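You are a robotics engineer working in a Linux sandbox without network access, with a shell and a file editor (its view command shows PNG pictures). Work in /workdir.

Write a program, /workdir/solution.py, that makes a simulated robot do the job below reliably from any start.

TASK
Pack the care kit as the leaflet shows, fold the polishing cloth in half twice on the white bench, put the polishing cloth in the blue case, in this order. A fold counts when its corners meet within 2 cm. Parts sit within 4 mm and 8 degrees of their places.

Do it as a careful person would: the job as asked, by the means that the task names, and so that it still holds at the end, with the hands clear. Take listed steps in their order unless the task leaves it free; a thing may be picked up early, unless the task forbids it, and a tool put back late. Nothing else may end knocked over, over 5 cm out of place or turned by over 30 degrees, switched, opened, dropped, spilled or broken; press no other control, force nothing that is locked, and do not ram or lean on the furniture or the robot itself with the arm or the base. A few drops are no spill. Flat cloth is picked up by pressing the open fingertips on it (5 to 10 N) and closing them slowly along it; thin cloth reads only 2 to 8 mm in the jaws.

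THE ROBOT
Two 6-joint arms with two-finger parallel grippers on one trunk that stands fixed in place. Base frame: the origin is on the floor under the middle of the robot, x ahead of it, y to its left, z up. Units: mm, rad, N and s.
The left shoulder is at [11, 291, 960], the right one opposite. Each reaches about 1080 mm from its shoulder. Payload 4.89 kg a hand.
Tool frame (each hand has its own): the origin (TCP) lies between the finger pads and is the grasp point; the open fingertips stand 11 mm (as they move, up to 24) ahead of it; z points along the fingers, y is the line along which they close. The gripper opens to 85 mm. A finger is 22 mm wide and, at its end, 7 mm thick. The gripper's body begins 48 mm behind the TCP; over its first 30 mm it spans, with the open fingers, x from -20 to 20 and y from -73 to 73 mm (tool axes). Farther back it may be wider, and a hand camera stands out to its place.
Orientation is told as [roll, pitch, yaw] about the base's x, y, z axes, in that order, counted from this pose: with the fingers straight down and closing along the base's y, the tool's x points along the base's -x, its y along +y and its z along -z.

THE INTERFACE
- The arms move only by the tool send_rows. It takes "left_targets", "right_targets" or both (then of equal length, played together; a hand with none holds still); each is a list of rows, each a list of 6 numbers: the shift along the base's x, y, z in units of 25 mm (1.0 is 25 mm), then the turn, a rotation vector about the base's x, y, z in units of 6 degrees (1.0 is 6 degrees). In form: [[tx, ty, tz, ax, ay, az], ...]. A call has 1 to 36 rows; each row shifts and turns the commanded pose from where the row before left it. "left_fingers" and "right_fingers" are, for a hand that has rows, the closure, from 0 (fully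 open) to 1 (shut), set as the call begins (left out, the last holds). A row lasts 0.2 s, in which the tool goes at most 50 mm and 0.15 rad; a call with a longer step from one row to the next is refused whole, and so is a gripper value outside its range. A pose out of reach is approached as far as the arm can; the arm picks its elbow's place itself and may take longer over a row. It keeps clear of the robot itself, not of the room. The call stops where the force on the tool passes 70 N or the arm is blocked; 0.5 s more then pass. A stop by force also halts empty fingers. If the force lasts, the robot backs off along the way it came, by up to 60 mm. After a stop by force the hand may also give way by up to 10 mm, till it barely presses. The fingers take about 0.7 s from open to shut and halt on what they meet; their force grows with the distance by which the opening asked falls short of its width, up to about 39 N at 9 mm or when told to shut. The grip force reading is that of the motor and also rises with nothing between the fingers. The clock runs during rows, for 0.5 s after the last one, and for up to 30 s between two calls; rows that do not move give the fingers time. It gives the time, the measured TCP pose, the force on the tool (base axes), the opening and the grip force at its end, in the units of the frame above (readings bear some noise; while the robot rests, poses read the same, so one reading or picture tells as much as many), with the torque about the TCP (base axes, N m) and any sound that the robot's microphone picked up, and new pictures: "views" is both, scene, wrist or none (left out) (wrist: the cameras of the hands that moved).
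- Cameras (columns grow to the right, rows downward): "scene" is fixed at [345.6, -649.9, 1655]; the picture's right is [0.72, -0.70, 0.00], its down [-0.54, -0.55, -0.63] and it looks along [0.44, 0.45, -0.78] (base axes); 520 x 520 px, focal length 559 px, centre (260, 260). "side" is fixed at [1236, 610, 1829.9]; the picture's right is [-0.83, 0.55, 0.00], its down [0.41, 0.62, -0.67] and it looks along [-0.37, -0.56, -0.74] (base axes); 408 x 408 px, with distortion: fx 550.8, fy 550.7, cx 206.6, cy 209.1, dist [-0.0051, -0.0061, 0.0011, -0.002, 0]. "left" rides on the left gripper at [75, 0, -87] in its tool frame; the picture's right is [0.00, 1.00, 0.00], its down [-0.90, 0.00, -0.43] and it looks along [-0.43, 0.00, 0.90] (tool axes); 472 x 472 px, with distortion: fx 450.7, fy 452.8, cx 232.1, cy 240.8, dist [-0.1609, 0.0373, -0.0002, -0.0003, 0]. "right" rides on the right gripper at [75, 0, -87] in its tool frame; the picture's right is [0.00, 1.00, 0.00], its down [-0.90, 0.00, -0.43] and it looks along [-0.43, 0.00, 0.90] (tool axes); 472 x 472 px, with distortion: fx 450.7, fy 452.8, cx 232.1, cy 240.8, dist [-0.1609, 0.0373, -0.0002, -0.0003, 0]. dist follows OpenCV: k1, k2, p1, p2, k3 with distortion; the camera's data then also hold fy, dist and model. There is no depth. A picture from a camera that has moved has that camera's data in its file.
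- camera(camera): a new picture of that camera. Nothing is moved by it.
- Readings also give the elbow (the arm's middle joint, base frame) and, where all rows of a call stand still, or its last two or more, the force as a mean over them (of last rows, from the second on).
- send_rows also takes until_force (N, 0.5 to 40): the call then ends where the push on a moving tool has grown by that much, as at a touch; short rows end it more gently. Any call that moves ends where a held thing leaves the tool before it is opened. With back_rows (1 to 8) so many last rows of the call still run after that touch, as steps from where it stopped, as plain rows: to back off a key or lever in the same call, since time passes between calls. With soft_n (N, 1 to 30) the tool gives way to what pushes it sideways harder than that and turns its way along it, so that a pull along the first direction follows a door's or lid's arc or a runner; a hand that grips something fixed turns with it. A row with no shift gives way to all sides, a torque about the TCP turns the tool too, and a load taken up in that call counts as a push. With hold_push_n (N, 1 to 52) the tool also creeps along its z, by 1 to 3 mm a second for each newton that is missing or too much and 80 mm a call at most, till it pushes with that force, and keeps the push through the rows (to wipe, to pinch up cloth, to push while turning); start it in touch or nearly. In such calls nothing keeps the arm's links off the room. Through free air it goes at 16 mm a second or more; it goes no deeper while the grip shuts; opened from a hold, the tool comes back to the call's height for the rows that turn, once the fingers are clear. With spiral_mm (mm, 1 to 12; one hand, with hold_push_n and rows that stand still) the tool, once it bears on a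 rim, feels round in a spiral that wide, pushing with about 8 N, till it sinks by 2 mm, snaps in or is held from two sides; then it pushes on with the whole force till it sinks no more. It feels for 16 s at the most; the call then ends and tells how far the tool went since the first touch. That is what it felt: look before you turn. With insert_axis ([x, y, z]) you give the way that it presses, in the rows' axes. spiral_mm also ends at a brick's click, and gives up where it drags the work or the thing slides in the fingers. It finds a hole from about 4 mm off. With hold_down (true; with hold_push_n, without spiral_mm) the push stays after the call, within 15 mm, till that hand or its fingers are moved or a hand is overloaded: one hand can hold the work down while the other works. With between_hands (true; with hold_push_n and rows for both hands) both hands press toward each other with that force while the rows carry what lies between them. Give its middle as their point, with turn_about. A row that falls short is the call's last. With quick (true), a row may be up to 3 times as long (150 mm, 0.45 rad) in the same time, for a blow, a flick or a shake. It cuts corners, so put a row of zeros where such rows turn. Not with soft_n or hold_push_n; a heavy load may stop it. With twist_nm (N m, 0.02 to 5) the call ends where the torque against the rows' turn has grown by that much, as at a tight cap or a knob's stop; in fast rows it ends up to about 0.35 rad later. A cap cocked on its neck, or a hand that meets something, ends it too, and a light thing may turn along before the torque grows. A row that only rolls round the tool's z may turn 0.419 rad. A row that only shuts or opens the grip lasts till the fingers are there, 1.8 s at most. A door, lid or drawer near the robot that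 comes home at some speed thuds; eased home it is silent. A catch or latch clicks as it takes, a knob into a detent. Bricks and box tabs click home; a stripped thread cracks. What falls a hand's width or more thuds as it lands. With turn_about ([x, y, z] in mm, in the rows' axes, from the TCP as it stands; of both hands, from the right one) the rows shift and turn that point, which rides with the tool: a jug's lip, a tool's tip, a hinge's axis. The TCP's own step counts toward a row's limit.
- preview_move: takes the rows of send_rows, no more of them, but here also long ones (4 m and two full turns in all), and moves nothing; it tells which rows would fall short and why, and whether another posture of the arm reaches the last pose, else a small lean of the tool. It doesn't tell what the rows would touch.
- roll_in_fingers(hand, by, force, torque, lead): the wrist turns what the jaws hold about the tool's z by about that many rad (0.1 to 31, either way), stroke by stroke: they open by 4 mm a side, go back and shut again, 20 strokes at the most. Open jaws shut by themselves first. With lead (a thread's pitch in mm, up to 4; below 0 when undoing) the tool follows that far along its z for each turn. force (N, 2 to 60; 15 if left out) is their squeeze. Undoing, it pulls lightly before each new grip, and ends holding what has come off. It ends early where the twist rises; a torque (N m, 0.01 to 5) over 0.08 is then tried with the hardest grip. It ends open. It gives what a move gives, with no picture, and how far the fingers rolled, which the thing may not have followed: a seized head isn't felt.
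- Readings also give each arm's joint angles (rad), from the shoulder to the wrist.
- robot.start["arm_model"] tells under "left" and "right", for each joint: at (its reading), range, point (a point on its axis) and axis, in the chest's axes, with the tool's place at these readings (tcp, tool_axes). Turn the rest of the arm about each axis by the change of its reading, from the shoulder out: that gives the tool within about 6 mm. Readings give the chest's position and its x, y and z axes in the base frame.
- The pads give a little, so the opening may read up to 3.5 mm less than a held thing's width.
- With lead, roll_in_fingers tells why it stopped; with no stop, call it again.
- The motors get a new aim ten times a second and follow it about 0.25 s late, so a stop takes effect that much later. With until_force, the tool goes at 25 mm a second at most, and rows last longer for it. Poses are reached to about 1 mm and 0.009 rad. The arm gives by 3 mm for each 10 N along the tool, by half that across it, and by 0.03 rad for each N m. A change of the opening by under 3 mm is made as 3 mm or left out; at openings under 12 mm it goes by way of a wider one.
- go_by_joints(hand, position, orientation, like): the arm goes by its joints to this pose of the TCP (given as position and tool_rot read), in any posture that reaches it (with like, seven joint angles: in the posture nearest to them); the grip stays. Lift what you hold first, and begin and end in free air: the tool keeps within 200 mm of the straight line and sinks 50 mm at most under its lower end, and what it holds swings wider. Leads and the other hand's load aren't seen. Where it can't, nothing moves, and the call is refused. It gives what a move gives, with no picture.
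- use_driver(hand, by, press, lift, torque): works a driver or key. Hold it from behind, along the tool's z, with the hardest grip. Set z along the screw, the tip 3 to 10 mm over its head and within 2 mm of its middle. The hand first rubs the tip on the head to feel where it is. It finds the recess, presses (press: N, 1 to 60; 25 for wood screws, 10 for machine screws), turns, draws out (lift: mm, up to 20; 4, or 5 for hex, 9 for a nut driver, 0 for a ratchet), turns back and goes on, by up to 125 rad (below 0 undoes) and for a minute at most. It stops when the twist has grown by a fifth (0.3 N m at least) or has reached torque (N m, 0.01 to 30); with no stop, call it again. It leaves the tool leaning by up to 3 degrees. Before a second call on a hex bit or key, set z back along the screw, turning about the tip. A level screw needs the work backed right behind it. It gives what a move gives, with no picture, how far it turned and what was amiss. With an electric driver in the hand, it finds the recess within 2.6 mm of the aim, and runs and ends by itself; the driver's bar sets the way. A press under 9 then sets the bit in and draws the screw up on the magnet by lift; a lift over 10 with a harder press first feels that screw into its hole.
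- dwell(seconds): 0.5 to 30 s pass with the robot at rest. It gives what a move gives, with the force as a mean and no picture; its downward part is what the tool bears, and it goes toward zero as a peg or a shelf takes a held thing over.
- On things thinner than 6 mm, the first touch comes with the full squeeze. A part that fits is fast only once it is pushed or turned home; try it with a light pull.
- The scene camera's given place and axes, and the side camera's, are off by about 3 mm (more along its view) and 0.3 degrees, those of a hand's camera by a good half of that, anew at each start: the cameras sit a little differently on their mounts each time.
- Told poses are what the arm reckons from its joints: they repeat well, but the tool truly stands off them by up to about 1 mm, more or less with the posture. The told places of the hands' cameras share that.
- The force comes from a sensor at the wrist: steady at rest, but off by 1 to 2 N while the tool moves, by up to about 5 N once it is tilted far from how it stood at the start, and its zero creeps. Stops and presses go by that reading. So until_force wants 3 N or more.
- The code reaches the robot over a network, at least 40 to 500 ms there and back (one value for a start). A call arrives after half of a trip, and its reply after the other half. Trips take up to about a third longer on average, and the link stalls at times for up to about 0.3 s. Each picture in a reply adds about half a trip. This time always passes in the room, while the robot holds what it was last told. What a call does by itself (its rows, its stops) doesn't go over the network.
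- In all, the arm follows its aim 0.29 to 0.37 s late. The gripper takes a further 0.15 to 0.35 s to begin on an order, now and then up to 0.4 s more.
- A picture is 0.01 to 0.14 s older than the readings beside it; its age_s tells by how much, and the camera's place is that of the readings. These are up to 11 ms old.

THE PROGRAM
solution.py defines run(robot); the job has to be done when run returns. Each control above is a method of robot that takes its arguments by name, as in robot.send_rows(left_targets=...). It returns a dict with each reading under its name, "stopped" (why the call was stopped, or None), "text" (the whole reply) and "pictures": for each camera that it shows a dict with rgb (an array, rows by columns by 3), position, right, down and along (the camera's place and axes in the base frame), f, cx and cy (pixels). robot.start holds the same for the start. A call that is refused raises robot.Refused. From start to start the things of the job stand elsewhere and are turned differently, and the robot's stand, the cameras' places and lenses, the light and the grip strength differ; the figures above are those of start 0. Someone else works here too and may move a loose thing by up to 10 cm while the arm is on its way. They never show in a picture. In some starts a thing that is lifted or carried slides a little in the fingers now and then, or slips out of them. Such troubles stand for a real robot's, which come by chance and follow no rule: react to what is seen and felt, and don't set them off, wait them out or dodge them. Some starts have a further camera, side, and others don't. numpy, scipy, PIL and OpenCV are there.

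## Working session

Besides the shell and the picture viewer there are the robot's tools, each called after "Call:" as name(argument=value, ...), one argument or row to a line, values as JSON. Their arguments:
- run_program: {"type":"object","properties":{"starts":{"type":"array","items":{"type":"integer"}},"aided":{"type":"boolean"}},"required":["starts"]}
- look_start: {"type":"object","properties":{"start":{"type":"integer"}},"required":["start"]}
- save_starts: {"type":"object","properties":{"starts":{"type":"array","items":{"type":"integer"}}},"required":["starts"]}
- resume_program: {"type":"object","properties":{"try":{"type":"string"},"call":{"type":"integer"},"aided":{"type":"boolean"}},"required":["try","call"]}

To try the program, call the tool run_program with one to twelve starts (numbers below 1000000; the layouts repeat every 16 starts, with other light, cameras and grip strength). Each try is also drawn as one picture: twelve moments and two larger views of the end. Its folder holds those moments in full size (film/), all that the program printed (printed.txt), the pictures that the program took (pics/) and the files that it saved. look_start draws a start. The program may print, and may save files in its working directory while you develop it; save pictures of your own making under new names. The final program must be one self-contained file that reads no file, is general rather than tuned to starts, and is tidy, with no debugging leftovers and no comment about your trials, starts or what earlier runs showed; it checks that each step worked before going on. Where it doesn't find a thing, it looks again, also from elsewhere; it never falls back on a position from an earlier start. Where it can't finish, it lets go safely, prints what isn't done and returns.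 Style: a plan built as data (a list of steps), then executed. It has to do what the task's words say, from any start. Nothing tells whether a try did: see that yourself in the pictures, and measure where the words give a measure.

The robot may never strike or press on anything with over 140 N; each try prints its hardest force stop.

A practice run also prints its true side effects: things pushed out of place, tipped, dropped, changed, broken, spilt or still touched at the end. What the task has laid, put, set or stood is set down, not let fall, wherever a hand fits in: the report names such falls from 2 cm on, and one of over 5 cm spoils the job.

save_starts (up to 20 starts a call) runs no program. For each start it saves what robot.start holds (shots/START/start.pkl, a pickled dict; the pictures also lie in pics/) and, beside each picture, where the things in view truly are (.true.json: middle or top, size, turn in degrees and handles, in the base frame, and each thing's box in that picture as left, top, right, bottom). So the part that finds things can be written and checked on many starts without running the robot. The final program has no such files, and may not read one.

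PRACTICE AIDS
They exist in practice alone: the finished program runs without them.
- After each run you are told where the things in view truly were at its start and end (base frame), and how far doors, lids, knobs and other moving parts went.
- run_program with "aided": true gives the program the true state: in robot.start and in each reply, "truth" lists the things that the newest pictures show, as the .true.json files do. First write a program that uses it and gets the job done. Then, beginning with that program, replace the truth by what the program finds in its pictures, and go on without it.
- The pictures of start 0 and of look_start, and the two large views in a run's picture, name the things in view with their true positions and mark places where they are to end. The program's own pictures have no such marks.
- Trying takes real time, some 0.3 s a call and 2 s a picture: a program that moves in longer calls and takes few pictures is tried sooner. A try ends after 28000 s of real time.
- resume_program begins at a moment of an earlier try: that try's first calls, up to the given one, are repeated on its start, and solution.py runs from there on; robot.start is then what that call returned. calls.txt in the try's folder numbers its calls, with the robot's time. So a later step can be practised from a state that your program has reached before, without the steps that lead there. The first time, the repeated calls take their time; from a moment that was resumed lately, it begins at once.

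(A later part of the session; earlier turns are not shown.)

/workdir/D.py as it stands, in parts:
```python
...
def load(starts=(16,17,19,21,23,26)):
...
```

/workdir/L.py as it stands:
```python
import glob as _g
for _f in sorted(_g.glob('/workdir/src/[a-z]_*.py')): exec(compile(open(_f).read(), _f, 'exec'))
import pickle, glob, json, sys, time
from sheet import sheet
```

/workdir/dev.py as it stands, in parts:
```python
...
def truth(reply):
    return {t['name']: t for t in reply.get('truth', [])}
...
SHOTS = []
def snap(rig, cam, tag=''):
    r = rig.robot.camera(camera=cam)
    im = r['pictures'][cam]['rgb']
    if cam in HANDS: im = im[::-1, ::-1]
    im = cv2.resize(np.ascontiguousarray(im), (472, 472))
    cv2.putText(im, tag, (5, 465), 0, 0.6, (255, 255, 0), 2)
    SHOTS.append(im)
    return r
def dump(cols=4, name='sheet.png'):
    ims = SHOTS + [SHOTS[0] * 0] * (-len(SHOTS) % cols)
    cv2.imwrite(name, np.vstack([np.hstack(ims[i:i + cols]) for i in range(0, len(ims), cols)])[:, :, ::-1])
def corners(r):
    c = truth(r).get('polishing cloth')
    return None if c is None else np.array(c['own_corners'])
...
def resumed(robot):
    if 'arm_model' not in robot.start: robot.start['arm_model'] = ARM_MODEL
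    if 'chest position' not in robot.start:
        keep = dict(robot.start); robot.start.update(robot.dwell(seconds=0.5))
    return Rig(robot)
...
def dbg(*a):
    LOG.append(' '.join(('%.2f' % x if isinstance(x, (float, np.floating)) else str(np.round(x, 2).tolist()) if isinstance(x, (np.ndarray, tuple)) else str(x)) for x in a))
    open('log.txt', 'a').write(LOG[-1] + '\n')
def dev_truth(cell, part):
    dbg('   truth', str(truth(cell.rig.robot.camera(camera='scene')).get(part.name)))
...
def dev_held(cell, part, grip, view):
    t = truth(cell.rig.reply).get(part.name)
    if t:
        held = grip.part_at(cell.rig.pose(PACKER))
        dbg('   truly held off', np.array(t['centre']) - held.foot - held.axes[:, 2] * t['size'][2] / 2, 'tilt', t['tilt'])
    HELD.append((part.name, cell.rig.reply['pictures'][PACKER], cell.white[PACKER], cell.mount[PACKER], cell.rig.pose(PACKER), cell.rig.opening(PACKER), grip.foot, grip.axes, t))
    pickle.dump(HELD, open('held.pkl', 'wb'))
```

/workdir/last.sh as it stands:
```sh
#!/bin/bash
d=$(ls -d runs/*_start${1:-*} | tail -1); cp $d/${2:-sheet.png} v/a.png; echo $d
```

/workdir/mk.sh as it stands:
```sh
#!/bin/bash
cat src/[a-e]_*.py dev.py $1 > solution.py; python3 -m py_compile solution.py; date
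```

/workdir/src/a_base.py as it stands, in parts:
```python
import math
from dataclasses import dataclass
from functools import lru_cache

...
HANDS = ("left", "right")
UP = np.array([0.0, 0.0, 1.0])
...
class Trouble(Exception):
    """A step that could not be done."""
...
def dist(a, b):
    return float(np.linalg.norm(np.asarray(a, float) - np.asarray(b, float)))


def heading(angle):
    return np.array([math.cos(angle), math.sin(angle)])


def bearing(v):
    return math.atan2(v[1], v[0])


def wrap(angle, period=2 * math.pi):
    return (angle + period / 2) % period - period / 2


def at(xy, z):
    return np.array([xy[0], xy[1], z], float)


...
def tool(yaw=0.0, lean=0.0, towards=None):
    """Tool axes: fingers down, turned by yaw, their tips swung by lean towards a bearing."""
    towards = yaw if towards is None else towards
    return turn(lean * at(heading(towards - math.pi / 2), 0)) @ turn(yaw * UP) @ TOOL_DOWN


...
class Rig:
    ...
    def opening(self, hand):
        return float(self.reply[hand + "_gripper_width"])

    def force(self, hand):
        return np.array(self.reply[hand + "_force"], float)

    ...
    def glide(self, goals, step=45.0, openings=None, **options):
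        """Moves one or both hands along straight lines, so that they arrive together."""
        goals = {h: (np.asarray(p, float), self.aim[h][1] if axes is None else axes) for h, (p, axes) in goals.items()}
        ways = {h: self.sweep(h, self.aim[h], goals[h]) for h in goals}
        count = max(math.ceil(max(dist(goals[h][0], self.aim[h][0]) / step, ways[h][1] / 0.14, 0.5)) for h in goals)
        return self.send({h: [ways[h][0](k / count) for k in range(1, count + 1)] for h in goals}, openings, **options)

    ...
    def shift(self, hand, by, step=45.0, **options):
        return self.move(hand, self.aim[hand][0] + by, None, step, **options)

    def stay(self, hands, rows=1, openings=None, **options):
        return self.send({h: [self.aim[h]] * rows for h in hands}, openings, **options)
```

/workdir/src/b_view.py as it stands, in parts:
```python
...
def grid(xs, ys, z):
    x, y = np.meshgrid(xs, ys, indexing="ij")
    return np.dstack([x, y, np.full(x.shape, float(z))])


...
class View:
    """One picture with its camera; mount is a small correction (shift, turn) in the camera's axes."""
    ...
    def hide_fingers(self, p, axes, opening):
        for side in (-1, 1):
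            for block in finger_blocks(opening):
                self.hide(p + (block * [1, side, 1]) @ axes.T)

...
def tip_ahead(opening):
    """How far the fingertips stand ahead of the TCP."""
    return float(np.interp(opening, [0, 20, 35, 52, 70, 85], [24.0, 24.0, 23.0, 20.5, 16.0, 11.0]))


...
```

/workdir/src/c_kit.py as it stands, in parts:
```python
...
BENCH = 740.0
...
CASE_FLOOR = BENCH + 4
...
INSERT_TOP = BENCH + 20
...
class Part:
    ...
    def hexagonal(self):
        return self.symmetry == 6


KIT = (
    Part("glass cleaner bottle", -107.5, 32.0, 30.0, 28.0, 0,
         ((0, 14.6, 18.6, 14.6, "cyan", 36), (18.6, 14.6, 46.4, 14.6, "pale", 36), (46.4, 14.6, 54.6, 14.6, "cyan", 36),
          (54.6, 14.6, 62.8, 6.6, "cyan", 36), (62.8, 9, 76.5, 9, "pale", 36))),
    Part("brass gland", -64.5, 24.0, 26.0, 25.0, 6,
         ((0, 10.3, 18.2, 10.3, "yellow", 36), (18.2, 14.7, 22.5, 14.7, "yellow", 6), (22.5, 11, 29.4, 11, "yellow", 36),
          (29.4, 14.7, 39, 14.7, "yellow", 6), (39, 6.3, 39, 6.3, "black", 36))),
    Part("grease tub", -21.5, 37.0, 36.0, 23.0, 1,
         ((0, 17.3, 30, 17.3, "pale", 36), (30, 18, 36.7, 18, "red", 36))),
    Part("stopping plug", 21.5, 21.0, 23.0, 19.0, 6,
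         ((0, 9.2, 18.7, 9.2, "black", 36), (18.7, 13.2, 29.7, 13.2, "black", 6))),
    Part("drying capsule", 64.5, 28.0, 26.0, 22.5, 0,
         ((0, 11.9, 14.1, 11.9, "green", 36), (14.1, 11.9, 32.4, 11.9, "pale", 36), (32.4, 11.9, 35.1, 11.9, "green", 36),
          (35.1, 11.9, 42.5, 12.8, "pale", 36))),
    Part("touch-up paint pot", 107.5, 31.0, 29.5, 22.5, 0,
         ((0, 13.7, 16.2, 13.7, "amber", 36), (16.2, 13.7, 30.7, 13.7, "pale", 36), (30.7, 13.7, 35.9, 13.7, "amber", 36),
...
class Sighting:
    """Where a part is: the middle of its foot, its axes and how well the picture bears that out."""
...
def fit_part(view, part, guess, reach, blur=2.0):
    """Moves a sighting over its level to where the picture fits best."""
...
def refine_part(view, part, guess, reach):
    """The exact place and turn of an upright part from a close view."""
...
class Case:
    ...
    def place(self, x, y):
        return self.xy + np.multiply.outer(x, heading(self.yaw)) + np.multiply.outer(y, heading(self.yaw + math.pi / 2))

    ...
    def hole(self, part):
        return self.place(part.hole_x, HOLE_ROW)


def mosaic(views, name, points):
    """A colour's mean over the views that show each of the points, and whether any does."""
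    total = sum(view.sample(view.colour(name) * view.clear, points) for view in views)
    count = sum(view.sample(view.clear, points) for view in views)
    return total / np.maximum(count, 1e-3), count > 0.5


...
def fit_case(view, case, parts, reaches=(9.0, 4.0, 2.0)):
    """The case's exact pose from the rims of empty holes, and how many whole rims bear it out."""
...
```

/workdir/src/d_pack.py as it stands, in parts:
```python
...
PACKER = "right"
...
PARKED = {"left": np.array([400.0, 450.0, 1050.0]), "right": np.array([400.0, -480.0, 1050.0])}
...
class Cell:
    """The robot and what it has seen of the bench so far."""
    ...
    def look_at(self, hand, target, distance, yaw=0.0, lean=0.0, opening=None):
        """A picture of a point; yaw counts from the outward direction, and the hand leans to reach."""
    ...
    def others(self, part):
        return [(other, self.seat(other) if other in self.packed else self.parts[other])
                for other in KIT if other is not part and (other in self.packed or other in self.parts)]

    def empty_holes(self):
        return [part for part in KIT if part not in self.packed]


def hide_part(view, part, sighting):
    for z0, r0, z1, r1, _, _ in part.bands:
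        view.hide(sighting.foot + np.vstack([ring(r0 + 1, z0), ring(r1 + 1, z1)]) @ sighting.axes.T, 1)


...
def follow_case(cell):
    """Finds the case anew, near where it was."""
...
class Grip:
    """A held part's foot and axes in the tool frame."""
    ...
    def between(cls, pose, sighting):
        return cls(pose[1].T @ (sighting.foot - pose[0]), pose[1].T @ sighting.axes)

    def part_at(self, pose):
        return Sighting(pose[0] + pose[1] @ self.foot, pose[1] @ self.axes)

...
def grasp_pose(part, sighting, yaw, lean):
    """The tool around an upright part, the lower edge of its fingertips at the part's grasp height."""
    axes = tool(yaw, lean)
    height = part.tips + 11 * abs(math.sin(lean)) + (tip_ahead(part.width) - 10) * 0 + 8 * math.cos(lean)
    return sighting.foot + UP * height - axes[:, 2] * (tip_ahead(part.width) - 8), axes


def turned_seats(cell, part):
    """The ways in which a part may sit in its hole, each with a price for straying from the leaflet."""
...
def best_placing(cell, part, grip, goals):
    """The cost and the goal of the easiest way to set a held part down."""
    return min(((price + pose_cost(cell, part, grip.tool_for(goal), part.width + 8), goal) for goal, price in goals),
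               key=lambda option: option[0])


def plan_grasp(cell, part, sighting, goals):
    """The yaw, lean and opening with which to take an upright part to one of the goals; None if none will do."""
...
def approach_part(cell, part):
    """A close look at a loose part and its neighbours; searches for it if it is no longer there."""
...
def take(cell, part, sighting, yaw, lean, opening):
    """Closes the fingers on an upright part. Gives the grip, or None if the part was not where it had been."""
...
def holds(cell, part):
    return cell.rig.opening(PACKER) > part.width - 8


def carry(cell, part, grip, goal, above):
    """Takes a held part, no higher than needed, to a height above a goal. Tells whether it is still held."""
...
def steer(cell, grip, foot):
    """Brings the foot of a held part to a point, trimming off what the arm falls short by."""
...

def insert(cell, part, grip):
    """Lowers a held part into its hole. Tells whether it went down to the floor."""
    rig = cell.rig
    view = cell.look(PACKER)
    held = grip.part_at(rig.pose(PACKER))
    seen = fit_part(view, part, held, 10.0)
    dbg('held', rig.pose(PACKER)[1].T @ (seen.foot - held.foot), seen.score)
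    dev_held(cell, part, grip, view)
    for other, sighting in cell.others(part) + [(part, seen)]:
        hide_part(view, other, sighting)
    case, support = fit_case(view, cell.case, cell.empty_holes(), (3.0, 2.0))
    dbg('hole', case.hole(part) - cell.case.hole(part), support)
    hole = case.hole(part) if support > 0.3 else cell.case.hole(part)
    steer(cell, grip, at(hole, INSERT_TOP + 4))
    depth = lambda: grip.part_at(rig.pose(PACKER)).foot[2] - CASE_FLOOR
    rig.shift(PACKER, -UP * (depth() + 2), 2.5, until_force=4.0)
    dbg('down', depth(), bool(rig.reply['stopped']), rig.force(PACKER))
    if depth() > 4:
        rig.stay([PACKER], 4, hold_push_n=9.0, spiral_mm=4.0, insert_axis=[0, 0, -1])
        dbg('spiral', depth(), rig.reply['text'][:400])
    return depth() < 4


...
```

Call:
run_program(
  starts=[17,18,20,21,22,23,24,25,26,28],
  aided=true,
)

```text
start 17: the program ran to its end; ended at 329 s after 168 calls; force stops 0; side effects: none; picture: runs/016_start17/film.png
truly, at the start (base frame, mm): care case middle [697.0, -425.0, 752.0], turned -22.0 degrees; glass cleaner bottle middle [867.0, -116.0, 778.0], turned -82.0 degrees; brass gland middle [492.0, -12.0, 759.0], turned 122.0 degrees; grease tub middle [801.0, -184.0, 758.0], turned -148.0 degrees; stopping plug middle [649.0, -151.0, 754.0], turned -33.0 degrees; drying capsule middle [492.0, -87.0, 761.0], turned 12.0 degrees; touch-up paint pot middle [497.0, -166.0, 758.0], turned 34.0 degrees; polishing cloth middle [690.0, 109.0, 741.0], its own corners [[504.0, 276.0, 741.0], [526.0, -67.0, 741.0], [867.0, -51.0, 741.0], [845.0, 291.0, 741.0]], 100% lying open; white bench top [807.0, 0.0, 740.0], turned -90.0 degrees; blue case top [685.0, -453.0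, 744.0], turned -22.0 degrees
truly, at the end (base frame, mm): care case middle [697.0, -425.0, 752.0], turned -22.0 degrees; glass cleaner bottle middle [638.0, -281.0, 782.0], turned -104.0 degrees; brass gland middle [678.0, -296.0, 763.0], turned 98.0 degrees; grease tub middle [718.0, -313.0, 762.0], turned -21.0 degrees; stopping plug middle [758.0, -328.0, 758.0], turned -21.0 degrees; drying capsule middle [798.0, -345.0, 765.0], turned -25.0 degrees; touch-up paint pot middle [838.0, -360.0, 762.0], turned 12.0 degrees; polishing cloth middle [690.0, 109.0, 741.0], its own corners [[504.0, 276.0, 741.0], [526.0, -67.0, 741.0], [867.0, -51.0, 741.0], [845.0, 291.0, 741.0]], 100% lying open; white bench top [807.0, 0.0, 740.0], turned -90.0 degrees; blue case top [685.0, -453.0, 744.0], turned -22.0 degrees

start 18: the program ran to its end; ended at 286 s after 149 calls; force stops 0; side effects: none; picture: runs/016_start18/film.png
truly, at the start (base frame, mm): care case middle [700.0, -385.0, 752.0], turned 85.0 degrees; glass cleaner bottle middle [508.0, -124.0, 778.0], turned -10.0 degrees; brass gland middle [578.0, -185.0, 759.0], turned -127.0 degrees; grease tub middle [732.0, -196.0, 758.0], turned 38.0 degrees; stopping plug middle [501.0, -244.0, 754.0], turned 58.0 degrees; drying capsule middle [671.0, -187.0, 761.0], turned 70.0 degrees; touch-up paint pot middle [767.0, -131.0, 758.0], turned -59.0 degrees; polishing cloth middle [673.0, 155.0, 741.0], its own corners [[532.0, 362.0, 741.0], [471.0, 24.0, 741.0], [806.0, -43.0, 741.0], [867.0, 295.0, 741.0]], 100% lying open; white bench top [807.0, 0.0, 740.0], turned -90.0 degrees; blue case top [731.0, -387.0, 744.0], turned 85.0 degrees
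truly, at the end (base frame, mm): care case middle [700.0, -385.0, 752.0], turned 85.0 degrees; glass cleaner bottle middle [580.0, -482.0, 782.0], turned -30.0 degrees; brass gland middle [582.0, -439.0, 763.0], turned 145.0 degrees; grease tub middle [588.0, -396.0, 762.0], turned 88.0 degrees; stopping plug middle [591.0, -354.0, 758.0], turned -35.0 degrees; drying capsule middle [594.0, -311.0, 765.0], turned 20.0 degrees; touch-up paint pot middle [598.0, -268.0, 762.0], turned -35.0 degrees; polishing cloth middle [673.0, 155.0, 741.0], its own corners [[532.0, 362.0, 741.0], [471.0, 24.0, 741.0], [806.0, -43.0, 741.0], [867.0, 295.0, 741.0]], 100% lying open; white bench top [807.0, 0.0, 740.0], turned -90.0 degrees; blue case top [731.0, -387.0, 744.0], turned 85.0 degrees

start 20: the program ran to its end; ended at 270 s after 148 calls; force stops 0; side effects: none; picture: runs/016_start20/film.png
truly, at the start (base frame, mm): care case middle [771.0, -457.0, 752.0], turned -157.0 degrees; glass cleaner bottle middle [796.0, -159.0, 778.0], turned 46.0 degrees; brass gland middle [953.0, -210.0, 759.0], turned -60.0 degrees; grease tub middle [892.0, -194.0, 758.0], turned -55.0 degrees; stopping plug middle [663.0, -172.0, 754.0], turned -176.0 degrees; drying capsule middle [667.0, -226.0, 761.0], turned 141.0 degrees; touch-up paint pot middle [809.0, -236.0, 758.0], turned 78.0 degrees; polishing cloth middle [768.0, 102.0, 741.0], its own corners [[569.0, 254.0, 741.0], [618.0, -86.0, 741.0], [957.0, -44.0, 741.0], [908.0, 296.0, 741.0]], 100% lying open; white bench top [907.0, -50.0, 740.0], turned -90.0 degrees; blue case top [759.0, -429.0, 744.0], turned -157.0 degrees
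truly, at the end (base frame, mm): care case middle [771.0, -457.0, 752.0], turned -157.0 degrees; glass cleaner bottle middle [913.0, -517.0, 782.0], turned 9.0 degrees; brass gland middle [873.0, -534.0, 763.0], turned -36.0 degrees; grease tub middle [835.0, -552.0, 762.0], turned -156.0 degrees; stopping plug middle [795.0, -568.0, 758.0], turned -156.0 degrees; drying capsule middle [755.0, -585.0, 765.0], turned 135.0 degrees; touch-up paint pot middle [717.0, -603.0, 762.0], turned 116.0 degrees; polishing cloth middle [768.0, 102.0, 741.0], its own corners [[569.0, 254.0, 741.0], [618.0, -86.0, 741.0], [957.0, -44.0, 741.0], [908.0, 296.0, 741.0]], 100% lying open; white bench top [907.0, -50.0, 740.0], turned -90.0 degrees; blue case top [759.0, -429.0, 744.0], turned -157.0 degrees

start 21: the program ran to its end; ended at 319 s after 161 calls; force stops 0; side effects: none; picture: runs/016_start21/film.png
truly, at the start (base frame, mm): care case middle [730.0, -358.0, 752.0], turned 28.0 degrees; glass cleaner bottle middle [884.0, -10.0, 778.0], turned -70.0 degrees; brass gland middle [593.0, -16.0, 759.0], turned 21.0 degrees; grease tub middle [903.0, -93.0, 758.0], turned 141.0 degrees; stopping plug middle [598.0, -73.0, 754.0], turned -85.0 degrees; drying capsule middle [718.0, -105.0, 761.0], turned -62.0 degrees; touch-up paint pot middle [793.0, -41.0, 758.0], turned -95.0 degrees; polishing cloth middle [728.0, 262.0, 741.0], its own corners [[524.0, 407.0, 741.0], [585.0, 69.0, 741.0], [922.0, 122.0, 741.0], [862.0, 460.0, 741.0]], 100% lying open; white bench top [857.0, 100.0, 740.0], turned -90.0 degrees; blue case top [745.0, -385.0, 744.0], turned 28.0 degrees
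truly, at the end (base frame, mm): care case middle [730.0, -358.0, 752.0], turned 28.0 degrees; glass cleaner bottle middle [582.0, -308.0, 782.0], turned -88.0 degrees; brass gland middle [621.0, -289.0, 763.0], turned -32.0 degrees; grease tub middle [660.0, -267.0, 762.0], turned 28.0 degrees; stopping plug middle [697.0, -249.0, 758.0], turned -33.0 degrees; drying capsule middle [734.0, -228.0, 765.0], turned -79.0 degrees; touch-up paint pot middle [773.0, -209.0, 762.0], turned -98.0 degrees; polishing cloth middle [728.0, 262.0, 741.0], its own corners [[524.0, 407.0, 741.0], [585.0, 69.0, 741.0], [922.0, 122.0, 741.0], [862.0, 460.0, 741.0]], 100% lying open; white bench top [857.0, 100.0, 740.0], turned -90.0 degrees; blue case top [745.0, -385.0, 744.0], turned 28.0 degrees

start 22: the program ran to its end; ended at 229 s after 147 calls; force stops 0; side effects: none; picture: runs/016_start22/film.png
truly, at the start (base frame, mm): care case middle [740.0, -456.0, 752.0], turned -23.0 degrees; glass cleaner bottle middle [768.0, -183.0, 778.0], turned 35.0 degrees; brass gland middle [574.0, -163.0, 759.0], turned -7.0 degrees; grease tub middle [964.0, -234.0, 758.0], turned 131.0 degrees; stopping plug middle [858.0, -147.0, 754.0], turned -122.0 degrees; drying capsule middle [864.0, -227.0, 761.0], turned -180.0 degrees; touch-up paint pot middle [685.0, -150.0, 758.0], turned -164.0 degrees; polishing cloth middle [777.0, 79.0, 741.0], its own corners [[591.0, 247.0, 741.0], [612.0, -96.0, 741.0], [953.0, -82.0, 741.0], [933.0, 261.0, 741.0]], 100% lying open; white bench top [907.0, -50.0, 740.0], turned -90.0 degrees; blue case top [728.0, -485.0, 744.0], turned -23.0 degrees
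truly, at the end (base frame, mm): care case middle [740.0, -456.0, 752.0], turned -23.0 degrees; glass cleaner bottle middle [684.0, -312.0, 782.0], turned 7.0 degrees; brass gland middle [724.0, -328.0, 763.0], turned -23.0 degrees; grease tub middle [764.0, -345.0, 762.0], turned -23.0 degrees; stopping plug middle [803.0, -361.0, 758.0], turned -83.0 degrees; drying capsule middle [843.0, -379.0, 765.0], turned 172.0 degrees; touch-up paint pot middle [883.0, -395.0, 762.0], turned 159.0 degrees; polishing cloth middle [777.0, 79.0, 741.0], its own corners [[591.0, 247.0, 741.0], [612.0, -96.0, 741.0], [953.0, -82.0, 741.0], [933.0, 261.0, 741.0]], 100% lying open; white bench top [907.0, -50.0, 740.0], turned -90.0 degrees; blue case top [728.0, -485.0, 744.0], turned -23.0 degrees

start 23: the program ran to its end; ended at 241 s after 159 calls; force stops 0; side effects: none; picture: runs/016_start23/film.png
truly, at the start (base frame, mm): care case middle [656.0, -445.0, 752.0], turned 1.0 degrees; glass cleaner bottle middle [845.0, -246.0, 778.0], turned -112.0 degrees; brass gland middle [688.0, -246.0, 759.0], turned 56.0 degrees; grease tub middle [819.0, -182.0, 758.0], turned -77.0 degrees; stopping plug middle [733.0, -193.0, 754.0], turned 159.0 degrees; drying capsule middle [868.0, -390.0, 761.0], turned 100.0 degrees; touch-up paint pot middle [559.0, -234.0, 758.0], turned 43.0 degrees; polishing cloth middle [650.0, 48.0, 741.0], its own corners [[459.0, 209.0, 741.0], [491.0, -132.0, 741.0], [832.0, -107.0, 741.0], [800.0, 235.0, 741.0]], 100% lying open; white bench top [807.0, -100.0, 740.0], turned -90.0 degrees; blue case top [656.0, -476.0, 744.0], turned 1.0 degrees; leaflet middle [996.0, -98.0, 873.0], turned -93.0 degrees
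truly, at the end (base frame, mm): care case middle [656.0, -445.0, 752.0], turned 1.0 degrees; glass cleaner bottle middle [546.0, -336.0, 782.0], turned -80.0 degrees; brass gland middle [588.0, -335.0, 763.0], turned 1.0 degrees; grease tub middle [631.0, -334.0, 762.0], turned 1.0 degrees; stopping plug middle [674.0, -333.0, 758.0], turned 122.0 degrees; drying capsule middle [717.0, -332.0, 765.0], turned 102.0 degrees; touch-up paint pot middle [760.0, -331.0, 762.0], turned 0.0 degrees; polishing cloth middle [650.0, 48.0, 741.0], its own corners [[459.0, 209.0, 741.0], [491.0, -132.0, 741.0], [832.0, -107.0, 741.0], [800.0, 235.0, 741.0]], 100% lying open; white bench top [807.0, -100.0, 740.0], turned -90.0 degrees; blue case top [656.0, -476.0, 744.0], turned 1.0 degrees

start 24: the program ran to its end; ended at 239 s after 157 calls; force stops 0; side effects: none; picture: runs/016_start24/film.png
truly, at the start (base frame, mm): care case middle [772.0, -370.0, 752.0], turned 0.0 degrees; glass cleaner bottle middle [964.0, -80.0, 778.0], turned -56.0 degrees; brass gland middle [816.0, -162.0, 759.0], turned 47.0 degrees; grease tub middle [898.0, -150.0, 758.0], turned -17.0 degrees; stopping plug middle [611.0, -173.0, 754.0], turned -170.0 degrees; drying capsule middle [614.0, -108.0, 761.0], turned -95.0 degrees; touch-up paint pot middle [714.0, -121.0, 758.0], turned -138.0 degrees; polishing cloth middle [777.0, 184.0, 741.0], its own corners [[628.0, 385.0, 741.0], [581.0, 45.0, 741.0], [918.0, -8.0, 741.0], [965.0, 332.0, 741.0]], 100% lying open; white bench top [907.0, 0.0, 740.0], turned -90.0 degrees; blue case top [772.0, -401.0, 744.0], turned 0.0 degrees
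truly, at the end (base frame, mm): care case middle [772.0, -370.0, 752.0], turned 0.0 degrees; glass cleaner bottle middle [664.0, -258.0, 782.0], turned -71.0 degrees; brass gland middle [707.0, -258.0, 763.0], turned 59.0 degrees; grease tub middle [751.0, -258.0, 762.0], turned 0.0 degrees; stopping plug middle [794.0, -259.0, 758.0], turned 180.0 degrees; drying capsule middle [837.0, -259.0, 765.0], turned -110.0 degrees; touch-up paint pot middle [880.0, -259.0, 762.0], turned -154.0 degrees; polishing cloth middle [777.0, 184.0, 741.0], its own corners [[628.0, 385.0, 741.0], [581.0, 45.0, 741.0], [918.0, -8.0, 741.0], [965.0, 332.0, 741.0]], 100% lying open; white bench top [907.0, 0.0, 740.0], turned -90.0 degrees; blue case top [772.0, -401.0, 744.0], turned 0.0 degrees

start 25: the program ran to its end; ended at 84 s after 43 calls; force stops 0; side effects: ck bottle is still touched; picture: runs/016_start25/film.png
truly, at the start (base frame, mm): care case middle [794.0, -437.0, 752.0], turned -25.0 degrees; glass cleaner bottle middle [1016.0, -274.0, 778.0], turned 44.0 degrees; brass gland middle [648.0, -57.0, 759.0], turned -170.0 degrees; grease tub middle [921.0, -194.0, 758.0], turned 11.0 degrees; stopping plug middle [660.0, -155.0, 754.0], turned -44.0 degrees; drying capsule middle [702.0, -207.0, 761.0], turned 147.0 degrees; touch-up paint pot middle [810.0, -182.0, 758.0], turned -132.0 degrees; polishing cloth middle [831.0, 104.0, 741.0], its own corners [[658.0, 285.0, 741.0], [660.0, -56.0, 751.0], [995.0, -70.0, 741.0], [1000.0, 274.0, 741.0]], 100% lying open; white bench top [957.0, -50.0, 740.0], turned -90.0 degrees; blue case top [781.0, -466.0, 744.0], turned -25.0 degrees
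truly, at the end (base frame, mm): care case middle [794.0, -439.0, 752.0], turned -25.0 degrees; glass cleaner bottle middle [394.0, -480.0, 1023.0], turned 46.0 degrees; brass gland middle [648.0, -57.0, 759.0], turned -170.0 degrees; grease tub middle [921.0, -194.0, 758.0], turned 11.0 degrees; stopping plug middle [660.0, -155.0, 754.0], turned -44.0 degrees; drying capsule middle [702.0, -207.0, 761.0], turned 147.0 degrees; touch-up paint pot middle [810.0, -182.0, 758.0], turned -132.0 degrees; polishing cloth middle [831.0, 104.0, 741.0], its own corners [[658.0, 285.0, 741.0], [660.0, -56.0, 751.0], [995.0, -70.0, 741.0], [1000.0, 274.0, 741.0]], 100% lying open; white bench top [957.0, -50.0, 740.0], turned -90.0 degrees; blue case top [781.0, -467.0, 744.0], turned -25.0 degrees
TROUBLE not in

start 26: the program ran to its end; ended at 287 s after 154 calls; force stops 0; side effects: none; picture: runs/016_start26/film.png
truly, at the start (base frame, mm): care case middle [787.0, -443.0, 752.0], turned -58.0 degrees; glass cleaner bottle middle [735.0, -148.0, 778.0], turned 52.0 degrees; brass gland middle [733.0, -204.0, 759.0], turned 12.0 degrees; grease tub middle [856.0, -201.0, 758.0], turned 126.0 degrees; stopping plug middle [604.0, -200.0, 754.0], turned -104.0 degrees; drying capsule middle [579.0, -109.0, 761.0], turned 105.0 degrees; touch-up paint pot middle [790.0, -187.0, 758.0], turned 89.0 degrees; polishing cloth middle [790.0, 59.0, 741.0], its own corners [[604.0, 226.0, 741.0], [626.0, -117.0, 741.0], [967.0, -101.0, 741.0], [945.0, 242.0, 741.0]], 100% lying open; white bench top [907.0, -50.0, 740.0], turned -90.0 degrees; blue case top [760.0, -460.0, 744.0], turned -58.0 degrees
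truly, at the end (base frame, mm): care case middle [787.0, -443.0, 752.0], turned -58.0 degrees; glass cleaner bottle middle [823.0, -292.0, 782.0], turned -6.0 degrees; brass gland middle [846.0, -329.0, 763.0], turned -58.0 degrees; grease tub middle [870.0, -365.0, 762.0], turned -57.0 degrees; stopping plug middle [893.0, -401.0, 758.0], turned -118.0 degrees; drying capsule middle [916.0, -438.0, 765.0], turned 78.0 degrees; touch-up paint pot middle [939.0, -473.0, 762.0], turned 91.0 degrees; polishing cloth middle [790.0, 59.0, 741.0], its own corners [[604.0, 226.0, 741.0], [626.0, -117.0, 741.0], [967.0, -101.0, 741.0], [945.0, 242.0, 741.0]], 100% lying open; white bench top [907.0, -50.0, 740.0], turned -90.0 degrees; blue case top [760.0, -460.0, 744.0], turned -58.0 degrees

start 28: the program ran to its end; ended at 284 s after 147 calls; force stops 0; side effects: none; picture: runs/016_start28/film.png
truly, at the start (base frame, mm): care case middle [750.0, -397.0, 752.0], turned -104.0 degrees; glass cleaner bottle middle [923.0, -197.0, 778.0], turned 86.0 degrees; brass gland middle [664.0, -152.0, 759.0], turned 32.0 degrees; grease tub middle [937.0, -133.0, 758.0], turned 6.0 degrees; stopping plug middle [603.0, -107.0, 754.0], turned -21.0 degrees; drying capsule middle [743.0, -158.0, 761.0], turned -113.0 degrees; touch-up paint pot middle [818.0, -176.0, 758.0], turned 179.0 degrees; polishing cloth middle [759.0, 114.0, 741.0], its own corners [[571.0, 279.0, 741.0], [597.0, -63.0, 741.0], [938.0, -44.0, 741.0], [912.0, 298.0, 741.0]], 100% lying open; white bench top [907.0, -50.0, 740.0], turned -90.0 degrees; blue case top [720.0, -390.0, 744.0], turned -104.0 degrees
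truly, at the end (base frame, mm): care case middle [750.0, -397.0, 752.0], turned -104.0 degrees; glass cleaner bottle middle [884.0, -319.0, 782.0], turned 42.0 degrees; brass gland middle [874.0, -362.0, 763.0], turned 75.0 degrees; grease tub middle [865.0, -403.0, 762.0], turned -103.0 degrees; stopping plug middle [854.0, -445.0, 758.0], turned 76.0 degrees; drying capsule middle [844.0, -486.0, 765.0], turned 174.0 degrees; touch-up paint pot middle [833.0, -528.0, 762.0], turned 150.0 degrees; polishing cloth middle [759.0, 114.0, 741.0], its own corners [[571.0, 279.0, 741.0], [597.0, -63.0, 741.0], [938.0, -44.0, 741.0], [912.0, 298.0, 741.0]], 100% lying open; white bench top [907.0, -50.0, 740.0], turned -90.0 degrees; blue case top [720.0, -390.0, 744.0], turned -104.0 degrees
```

```bash
cd /workdir; cat > chk.py <<'E'
import sys,re,glob,json
for d in sorted(glob.glob(f'runs/{sys.argv[1]}_start*')):
    print('==',d,open(d+'/printed.txt').read()[-300:].strip())
    part=''
    for l in open(d+'/log.txt'):
        l=l.rstrip(); w=l.split(); nums=[float(x) for x in re.findall(r'-?\d+\.\d+',l)]
        show=True
        if w[0] in('pre','at'): show=max(map(abs,nums[:3]))>1.5 or nums[3]<0.6
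        elif w[0]=='width': show=abs(nums[0])>0.8
        elif w[0]=='held': show=max(map(abs,nums[:3]))>1.3 or nums[3]<0.5
        elif w[0]=='truly': show=max(map(abs,nums[:3]))>1.6 or int(w[-1])>2
        elif w[0]=='hole': show=max(map(abs,nums[:2]))>1 or nums[2]<0.4
        elif w[0]=='down': show=abs(nums[0])>1
        elif w[0]=='seated': show=max(map(abs,nums[:3]))>1.5 or nums[3]<0.45
        elif w[0] in('glass','brass','grease','stopping','drying','touch-up'): part=w[0]; show=nums[3]<0.6 or 'None' in l or nums[5]>0.3
        if show: print('  ',part,l[:420])
E
python3 chk.py 016
```

```text
== runs/016_start17 
   grease pre [-3.54, 15.73, 0.0] 0.00 29.00
   drying drying capsule [491.89, -86.75, 740.0] 0.59 [0.52, 0.0, 44.0]
   drying seated [0.33, 0.13, 0.0] 0.17 0.00
== runs/016_start18 
   grease down 1.50 True [-0.4, 0.1, 0.8]
   drying seated [-0.25, 0.15, 0.0] 0.29 0.00
== runs/016_start20 
   drying seated [-1.12, 0.68, 0.0] 0.25 0.00
== runs/016_start21 
   brass pre [0.92, -15.93, 0.0] 0.00 25.34
   drying seated [-1.06, 0.28, 0.0] 0.22 0.00
== runs/016_start22 
   drying seated [-0.31, -0.21, 0.0] 0.23 0.00
== runs/016_start23 
   brass pre [6.67, 16.17, 0.0] 0.00 -23.84
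   drying seated [-0.5, -0.28, 0.0] 0.28 0.00
== runs/016_start24 
   glass glass cleaner bottle [964.74, -80.27, 740.0] 0.85 [0.26, 0.36, 48.0]
   glass at [1.6, 0.67, 0.0] 0.71 [0.57, 0.94, -0.01]
   brass down 13.60 True [-0.1, 0.0, 0.2]
   brass spiral -0.20 time_s: 113.7
   brass left_position: [400.1, 450.3, 1049.5]
   brass left_tool_rot: [0.0, 0.0, 0.0]
   brass left_force: [-0.2, 0.1, -0.1]
   brass left_mean force: [-0.03, -0.11, -0.09]
   brass left_moment: [-0.01, -0.03, 0.01]
   brass left_gripper_width: 85.2
   brass left_gripper_force: 0.0
   brass left_joint angles: [-0.492, -0.422, 0.0, 2.136, 1.716, 1.571, -0.492]
   brass left_elbow: [-90.2, 331.8, 1348.0]
   brass right_position: [706.9, -258.0, 792.8]
   brass right_tool_rot: [-0.0
   drying seated [-0.26, -0.2, 0.0] 0.29 0.00
== runs/016_start25 TROUBLE not in
   glass glass cleaner bottle [1015.74, -275.37, 740.0] 0.84 [0.0, 0.36, 48.0]
   glass held [6.09, 0.0, -2.33] 0.44
   glass    truly held off [-0.15, 0.5, -6.1] tilt 0
   glass down 6.30 True [0.7, -0.4, 0.4]
   glass spiral 5.78 time_s: 80.2
   glass left_position: [399.5, 449.8, 1049.8]
   glass left_tool_rot: [0.0, 0.0, 0.0]
   glass left_force: [-0.2, 0.3, -0.5]
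   glass left_mean force: [-0.16, 0.21, -0.46]
   glass left_moment: [-0.04, -0.02, 0.0]
   glass left_gripper_width: 85.2
   glass left_gripper_force: 0.1
   glass left_joint angles: [-0.49, -0.424, 0.0, 2.136, 1.714, 1.571, -0.49]
   glass left_elbow: [-91.1, 332.1, 1347.1]
   glass right_position: [736.5, -295.1, 803.9]
   glass right_tool_rot: [-0.002, -
== runs/016_start26 
   drying seated [0.15, -0.13, 0.0] 0.29 0.00
== runs/016_start28 
   drying seated [0.47, 0.8, 0.0] 0.30 0.00
```

```bash
cd /workdir && python3 - <<'E'
s=open('src/c_kit.py').read()
s=s.replace('32.0, 30.0, 28.0','32.0, 30.0, 22.0').replace('24.0, 26.0, 25.0','24.0, 26.0, 19.5').replace('37.0, 36.0, 23.0','37.0, 36.0, 22.5').replace('21.0, 23.0, 19.0','21.0, 23.0, 18.5').replace('28.0, 26.0, 22.5','28.0, 26.0, 20.0').replace('31.0, 29.5, 22.5','31.0, 29.5, 20.0')
s=s.replace('''        return self.symmetry == 6
''','''        return self.symmetry == 6

    @property
    def sunk(self):
        """What shows of the part when it sits in its hole."""
        depth = INSERT_TOP - CASE_FLOOR
        return replace(self, bands=tuple((max(band[0], depth), *band[1:]) for band in self.bands if band[2] > depth))
''')
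open('src/c_kit.py','w').write(s)
s=open('src/a_base.py').read()
s=s.replace('import dataclass\n','import dataclass, replace\n')
open('src/a_base.py','w').write(s)
E
cat > t8.py <<'E'
from D import *
for f in sorted(glob.glob('runs/01[56]_start*/held.pkl')):
    line=[]
    for name,pic,white,mount,pose,w,foot,axes,t in pickle.load(open(f,'rb')):
        part=[p for p in KIT if p.name==name][0]
        v=View(pic,white,mount); v.hide_fingers(*pose,w)
        held=Sighting(pose[0]+pose[1]@foot,pose[1]@axes)
        drops=np.arange(-8,20,1.0)
        fits=[fit_part(v,part,fit_part(v,part,Sighting(held.foot-UP*d,held.axes),12,3),1.5) for d in drops]
        sc=np.array([x.score for x in fits]); off=[dist(x.foot[:2],held.foot[:2]) for x in fits]
        line.append('%3d/%3d(%.2f)'%(drops[sc.argmax()],drops[np.argmin(off)],sc.max()))
    print(f[5:16],*line)
E
python3 t8.py
```

```text
015_start16   2/ -1(0.72)   0/  0(0.55)   0/  1(0.76)   1/  0(0.71)  -6/  0(0.76)  -1/ -1(0.89)
015_start19   1/ -1(0.81)  -1/  0(0.60)   1/  0(0.69)   1/ -1(0.70)  -3/  0(0.79)   0/  0(0.87)
016_start17   1/ -1(0.85)  -1/  0(0.62)   0/  0(0.68)   2/  0(0.72)  -4/ -1(0.81)   1/  0(0.86)
016_start18   0/ -1(0.82)  -3/  0(0.62)   2/  1(0.72)   1/  0(0.72)  -6/  0(0.78)   0/  0(0.89)
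016_start20   1/ -1(0.84)  -1/  0(0.56)   1/  0(0.71)   2/  0(0.70)  -3/ -1(0.80)   0/  0(0.88)
016_start21   1/  0(0.82)  -1/  0(0.69)   0/  1(0.77)   1/  0(0.75)  -3/  0(0.80)   0/  0(0.88)
016_start22   0/ -1(0.85)  -1/  0(0.60)   0/  0(0.76)   1/  0(0.74)  -3/  0(0.80)   0/  0(0.87)
016_start23   1/ -1(0.85)  -2/ -1(0.67)   1/  0(0.70)   1/  0(0.73)  -3/  0(0.78)   1/  0(0.89)
016_start24   1/ -1(0.78)  -1/  0(0.60)   0/  0(0.69)   1/  0(0.72)  -3/  0(0.78)   0/  0(0.89)
016_start25   7/  6(0.69)
016_start26   0/  0(0.86)  -1/  0(0.63)   0/  0(0.72)   1/  0(0.74)  -3/ -1(0.78)   0/ -1(0.89)
016_start28   2/  0(0.76)  -1/  0(0.58)   0/  0(0.76)   2/  0(0.69)  -4/  0(0.79)   0/  0(0.89)
```

```bash
cd /workdir && python3 - <<'E'
s=open('src/d_pack.py').read()
s=s.replace("part.tips + 11 * abs(math.sin(lean)) + (tip_ahead(part.width) - 10) * 0 + 8 * math.cos(lean)","part.tips + 11 * abs(math.sin(lean)) + 8 * math.cos(lean)")
a=s.index('def insert(')
s=s[:a]+'''def review_grip(cell, part, grip):
    """Looks at the held part, which may have slid down in the fingers. Gives the grip and the picture."""
    view = cell.look(PACKER)
    pose = cell.rig.pose(PACKER)
    held = grip.part_at(pose)
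    fits = [fit_part(view, part, Sighting(held.foot - UP * drop, held.axes), 4.0, 3.0) for drop in np.arange(-4, 26)]
    seen = max(fits, key=lambda fit: fit.score - 0.1 * dist(fit.foot[:2], held.foot[:2]))
    dbg('held', seen.foot - held.foot, seen.score)
    if seen.score > 0.35 and abs(seen.foot[2] - held.foot[2]) > 1.5:
        grip = Grip.between(pose, Sighting(at(held.foot, seen.foot[2]), held.axes))
    for other, sighting in cell.others(part) + [(part, grip.part_at(pose))]:
        hide_part(view, other, sighting)
    return grip, view


def insert(cell, part, grip):
    """Takes a held part to its hole and lowers it in. Tells whether it stands on the case's floor."""
    rig = cell.rig
    depth = lambda: grip.part_at(rig.pose(PACKER)).foot[2] - CASE_FLOOR
    for attempt in range(4):
        cost, goal = best_placing(cell, part, grip, turned_seats(cell, part))
        if cost == math.inf or not carry(cell, part, grip, goal, INSERT_TOP - CASE_FLOOR + 28):
            return False
        grip, view = review_grip(cell, part, grip)
        dev_held(cell, part, grip, view)
        case, support = fit_case(view, cell.case, cell.empty_holes(), (4.0, 2.0))
        dbg('hole', case.hole(part) - cell.case.hole(part), support)
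        if support > 0.3 or attempt > 1:
            steer(cell, grip, at(case.hole(part) if support > 0.3 else goal.foot, INSERT_TOP + 4))
            rig.shift(PACKER, -UP * (depth() + 2), 2.5, until_force=4.0)
            dbg('down', depth(), bool(rig.reply['stopped']), rig.force(PACKER))
            if depth() > 3:
                grip, _ = review_grip(cell, part, grip)
            if depth() > 6:
                rig.stay([PACKER], 4, hold_push_n=8.0, spiral_mm=4.0, insert_axis=[0, 0, -1])
                dbg('spiral', depth())
            if depth() <= 6 or not holds(cell, part):
                return holds(cell, part)
            rig.shift(PACKER, UP * 25, 12.0)
        follow_case(cell)
    return False


def release(cell, part):
    rig = cell.rig
    rig.stay([PACKER], 1, {PACKER: part.width + 8})
    rig.shift(PACKER, UP * (part.height - part.tips + 12), 12.0)


def seated(cell, part, view):
    seat = cell.seat(part)
    seen = refine_part(view, part.sunk, seat, 6.0)
    dbg('seated', seen.foot - seat.foot, seen.score, np.degrees(wrap(seen.yaw - seat.yaw, math.pi / 3)))
    return seen.score > 0.4 and dist(seen.foot, seat.foot) < 3.5


def pack(cell, part):
    """Puts one part into its hole and checks that it sits there."""
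    for _ in range(6):
        sighting = approach_part(cell, part)
        plan = plan_grasp(cell, part, sighting, turned_seats(cell, part))
        dbg(part.name, sighting.foot, sighting.score, plan)
        if plan is None:
            raise Trouble("no grasp")
        grip = take(cell, part, sighting, *plan)
        if grip is None:
            continue
        if not insert(cell, part, grip):
            dbg('LOST', cell.rig.reply['stopped']); dev_truth(cell, part)
            continue
        release(cell, part)
        if seated(cell, part, cell.look(PACKER)) or True:
            cell.packed.append(part)
            return
    raise Trouble(f"the {part.name} is not in its hole")
'''
open('src/d_pack.py','w').write(s)
E
cat > src/e_cloth.py <<'E'


# ---------------------------------------------------------------- the cloth

CLOTH_LEVEL = BENCH + 2
INSET = 10.0
GATHER_OPENING = 52.0
TOUCH = BENCH + 24.5


def cloth_patch(views, centre, half, step):
    """Points of the largest piece of cloth within a square around a place."""
    points = grid(centre[0] + np.arange(-half, half, step), centre[1] + np.arange(-half, half, step), CLOTH_LEVEL)
    labels, count = ndimage.label(ndimage.binary_opening(mosaic(views, "orange", points)[0] > 0.5, iterations=2))
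    if count == 0:
        return np.zeros((0, 2))
    return points[ndimage.binary_fill_holes(labels == 1 + np.argmax(np.bincount(labels.ravel())[1:]))][:, :2]


def outline_corners(points):
    """The four corners of a roughly rectangular patch, anticlockwise."""
    box = cv2.boxPoints(cv2.minAreaRect(np.float32(points))).astype(float)
    middle, side = box.mean(0), bearing(box[1] - box[0])
    return np.array([points[np.argmax((points - middle) @ heading(side + math.pi / 4 + k * math.pi / 2))] for k in range(4)])


def corner_in(view, guess, inward, half=45.0):
    """The tip of the corner near a place, and how full the corner is (1 for a right angle)."""
    points = cloth_patch([view], guess, half, 0.5)
    if len(points) < 400:
        return None, 0.0
    depth = points @ heading(inward)
    tip = points[depth < depth.min() + 1.5].mean(0)
    return tip, float((depth < depth.min() + 25).sum() * 0.25 / 25 ** 2)
E
cat > e13.py <<'E'
def C3(rig, tag):
    c = corners(rig.robot.camera(camera='scene')); t = truth(rig.reply)
    dbg(tag, None if c is None else str(c.astype(int).tolist())); return c
def look(cell, h, tag=''):
    v = cell.look(h); im = np.ascontiguousarray(cell.rig.reply['pictures'][h]['rgb'][::-1, ::-1])
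    cv2.putText(im, tag, (5, 465), 0, 0.6, (255, 255, 0), 2); SHOTS.append(im); return v
def grab(cell, G, A):
    rig = cell.rig
    rig.glide({h: (at(G[h] + INSET * heading(A[h]), 880), tool(A[h])) for h in G}, openings={h: GATHER_OPENING for h in G})
    rig.glide({h: (at(G[h] + INSET * heading(A[h]), 810), None) for h in G})
    for h in G:
        tip, full = corner_in(look(cell, h, 'pre'), G[h], A[h]); dbg(h, 'corner', tip, G[h], full); G[h] = tip
    rig.glide({h: (at(G[h] + INSET * heading(A[h]), 764), None) for h in G}, 20)
    rig.stay(list(G), 3, hold_push_n=7)
    rig.stay(list(G), 5, {h: 0 for h in G}, hold_push_n=7)
    dbg('shut', *[rig.opening(h) for h in G], *[rig.reply[h + '_gripper_force'] for h in G], *[rig.pose(h)[0] for h in G], rig.reply['time_s'])
def fold(cell, G, A, L, open_mid, u):
    rig = cell.rig; grab(cell, G, A)
    hold = {h: G[h] + INSET * heading(A[h]) for h in G}
    c0 = (hold['left'] + hold['right']) / 2; W = dist(hold['left'], hold['right']) / 2; u0 = bearing(hold['left'] - hold['right']) - np.pi / 2
    S = {'left': 1, 'right': -1}
    def go(c, a, z, step=20):
        ok = rig.glide({h: (at(c + S[h] * W * heading(a + np.pi / 2), TOUCH + z), tool(a - S[h] * np.pi / 4)) for h in G}, step)
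        if not ok: dbg('SHORT', rig.reply['stopped'])
    d = heading(u); hang = open_mid - 48 * d
    go(c0, u0, 25, 10); look(cell, 'left', 'up'); look(cell, 'right', 'up')
    go(c0 + 40 * heading(u0), u0, 200); go(c0 + 70 * heading(u0), u0, L + 15)
    for k in (1, 2, 3): go(c0 + 70 * heading(u0) + (hang - c0 - 70 * heading(u0)) * k / 3, u0 + wrap(u - u0) * k / 3, L + 15)
    C3(rig, 'hang')
    go(hang + 40 * d, u, L - 17); go(hang + 200 * d, u, L - 142); go(hang + 150 * d, u, 150); go(open_mid + 77 * d, u, 80)
    C3(rig, 'laid'); T = {}
    for h in G:
        a = u - S[h] * np.pi / 4
        T[h], full = corner_in(look(cell, h, 'free'), open_mid + S[h] * (W + 7) * heading(u + np.pi / 2), a); dbg(h, 'free', T[h], full)
    u = bearing(T['left'] - T['right']) - np.pi / 2; dbg('span', dist(T['left'], T['right']), 2 * W + 14)
    mid = (T['left'] + T['right']) / 2 + 7 * heading(u)
    go(mid + 20 * heading(u), u, 35, 12); go(mid, u, 4, 8); C3(rig, 'down')
    rig.stay(HANDS, 4, {h: 14 for h in HANDS}); go(mid, u, 60, 10)
    rig.stay(HANDS, 1, {h: 70 for h in HANDS})
    look(cell, 'left', 'end'); look(cell, 'right', 'end'); go(mid, u, 120)
    return T, u, C3(rig, 'end')
def run(robot):
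    resumed(robot); cell = Cell(robot); rig = cell.rig
    r = robot.camera(camera='scene'); C = corners(r)[:, :2]; edge = truth(r)['white bench']['top'][0] - 352
    u0 = bearing(C[2]-C[1]+C[3]-C[0]); u = np.radians(40)
    T, u, c = fold(cell, {'left': C[0], 'right': C[1]}, {'left': u0 - np.pi/4, 'right': u0 + np.pi/4}, 342, np.array([max(edge + 150, 640), 20]), u)
    w = u - np.pi / 2
    T, u, c = fold(cell, {'right': T['left'], 'left': T['left'] + 168 * heading(u)}, {'left': w - np.pi/4, 'right': w + np.pi/4}, 342, np.array([max(edge + 80, 600), 40]), 0.0)
    rig.glide({h: (PARKED[h], tool()) for h in HANDS})
    cell.look_at('left', at(T['right'] + [85, 85], BENCH), 300, 0, -0.2, 85); look(cell, 'left')
    snap(rig, 'scene'); dump(6)
E
./mk.sh e13.py; tail -2 runs/016_start20/calls.txt | cut -c1-200; for s in 17 18 21 22 23 24 26 28; do tail -1 runs/016_start$s/calls.txt | cut -c1-60; done
```

```text
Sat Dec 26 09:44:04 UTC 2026
147 267.2 s send_rows
148 270.1 s send_rows
168 328.9 s send_rows
149 286.1 s send_rows
161 319.1 s send_rows
147 229.4 s send_rows
159 241.2 s send_rows
157 238.7 s send_rows
154 286.4 s send_rows
147 284.0 s send_rows
```

Call:
resume_program(
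  try="016_start20",
  call=148,
  aided=true,
)

```text
start 20: the program crashed; ended at 338 s after 38 calls; force stops 0; side effects: none; picture: runs/017_start20/film.png
truly, at the start (base frame, mm): care case middle [771.0, -457.0, 752.0], turned -157.0 degrees; glass cleaner bottle middle [796.0, -159.0, 778.0], turned 46.0 degrees; brass gland middle [953.0, -210.0, 759.0], turned -60.0 degrees; grease tub middle [892.0, -194.0, 758.0], turned -55.0 degrees; stopping plug middle [663.0, -172.0, 754.0], turned -176.0 degrees; drying capsule middle [667.0, -226.0, 761.0], turned 141.0 degrees; touch-up paint pot middle [809.0, -236.0, 758.0], turned 78.0 degrees; polishing cloth middle [768.0, 102.0, 741.0], its own corners [[569.0, 254.0, 741.0], [618.0, -86.0, 741.0], [957.0, -44.0, 741.0], [908.0, 296.0, 741.0]], 100% lying open; white bench top [907.0, -50.0, 740.0], turned -90.0 degrees; blue case top [759.0, -429.0, 744.0], turned -157.0 degrees
truly, at the end (base frame, mm): care case middle [771.0, -457.0, 752.0], turned -157.0 degrees; glass cleaner bottle middle [913.0, -517.0, 782.0], turned 9.0 degrees; brass gland middle [873.0, -534.0, 763.0], turned -36.0 degrees; grease tub middle [835.0, -552.0, 762.0], turned -156.0 degrees; stopping plug middle [795.0, -568.0, 758.0], turned -156.0 degrees; drying capsule middle [755.0, -585.0, 765.0], turned 135.0 degrees; touch-up paint pot middle [717.0, -603.0, 762.0], turned 116.0 degrees; polishing cloth middle [772.0, 75.0, 745.0], its own corners [[622.0, 173.0, 756.0], [837.0, -77.0, 743.0], [838.0, -89.0, 741.0], [614.0, 171.0, 741.0]], 38% lying open; white bench top [907.0, -50.0, 740.0], turned -90.0 degrees; blue case top [759.0, -429.0, 744.0], turned -157.0 degrees
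Traceback (most recent call last):
  File "solution.py", line 1202, in run
    T, u, c = fold(cell, {'right': T['left'], 'left': T['left'] + 168 * heading(u)}, {'left': w - np.pi/4, 'right': w + np.pi/4}, 342, np.array([max(edge + 80, 600), 40]), 0.0)
              ~~~~^^^^^^^^^^^^^^^^^^^^^^^^^^^^^^^^^^^^^^^^^^^^^^^^^^^^^^^^^^^^^^^^^^^^^^^^^^^^^^^^^^^^^^^^^^^^^^^^^^^^^^^^^^^^^^^^^^^^^^^^^^^^^^^^^^^^^^^^^^^^^^^^^^^^^^^^^^^^^^
  File "solution.py", line 1172, in fold
    rig = cell.rig; grab(cell, G, A)
                    ~~~~^^^^^^^^^^^^
  File "solution.py", line 1167, in grab
    rig.glide({h: (at(G[h] + INSET * heading(A[h]), 764), None) for h in G}, 20)
                      ~~~~~^~~~~~~~~~~~~~~~~~~~~~~
TypeError: unsupported operand type(s) for +: 'NoneType' and 'float'
```

```bash
cd /workdir; d=$(./last.sh 20); cat $d/log.txt
```

```text
left corner [567.41, 251.82] [569.0, 254.0] 1.02
right corner [618.4, -81.85] [618.0, -86.0] 1.10
shut 1.90 2.30 31.00 5.20 [575.1, 246.4, 763.9] [625.2, -74.4, 764.1] 288.20
hang [[561, 114, 1099], [771, -137, 1093], [800, -122, 780], [571, 132, 790]]
SHORT None
SHORT None
laid [[656, 194, 826], [868, -57, 821], [837, -89, 741], [614, 171, 741]]
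left free [613.88, 168.89] 1.09
right free [835.2, -86.34] 0.94
span 337.82 337.41
down [[621, 169, 750], [836, -79, 745], [838, -89, 741], [614, 171, 741]]
end [[622, 173, 756], [837, -77, 743], [838, -89, 741], [614, 171, 741]]
right corner [617.13, 172.7] [613.88, 168.89] 1.11
left corner None [740.81, 278.95] 0.00cp: cannot stat 'runs/017_start20/sheet.png': No such file or directory
```

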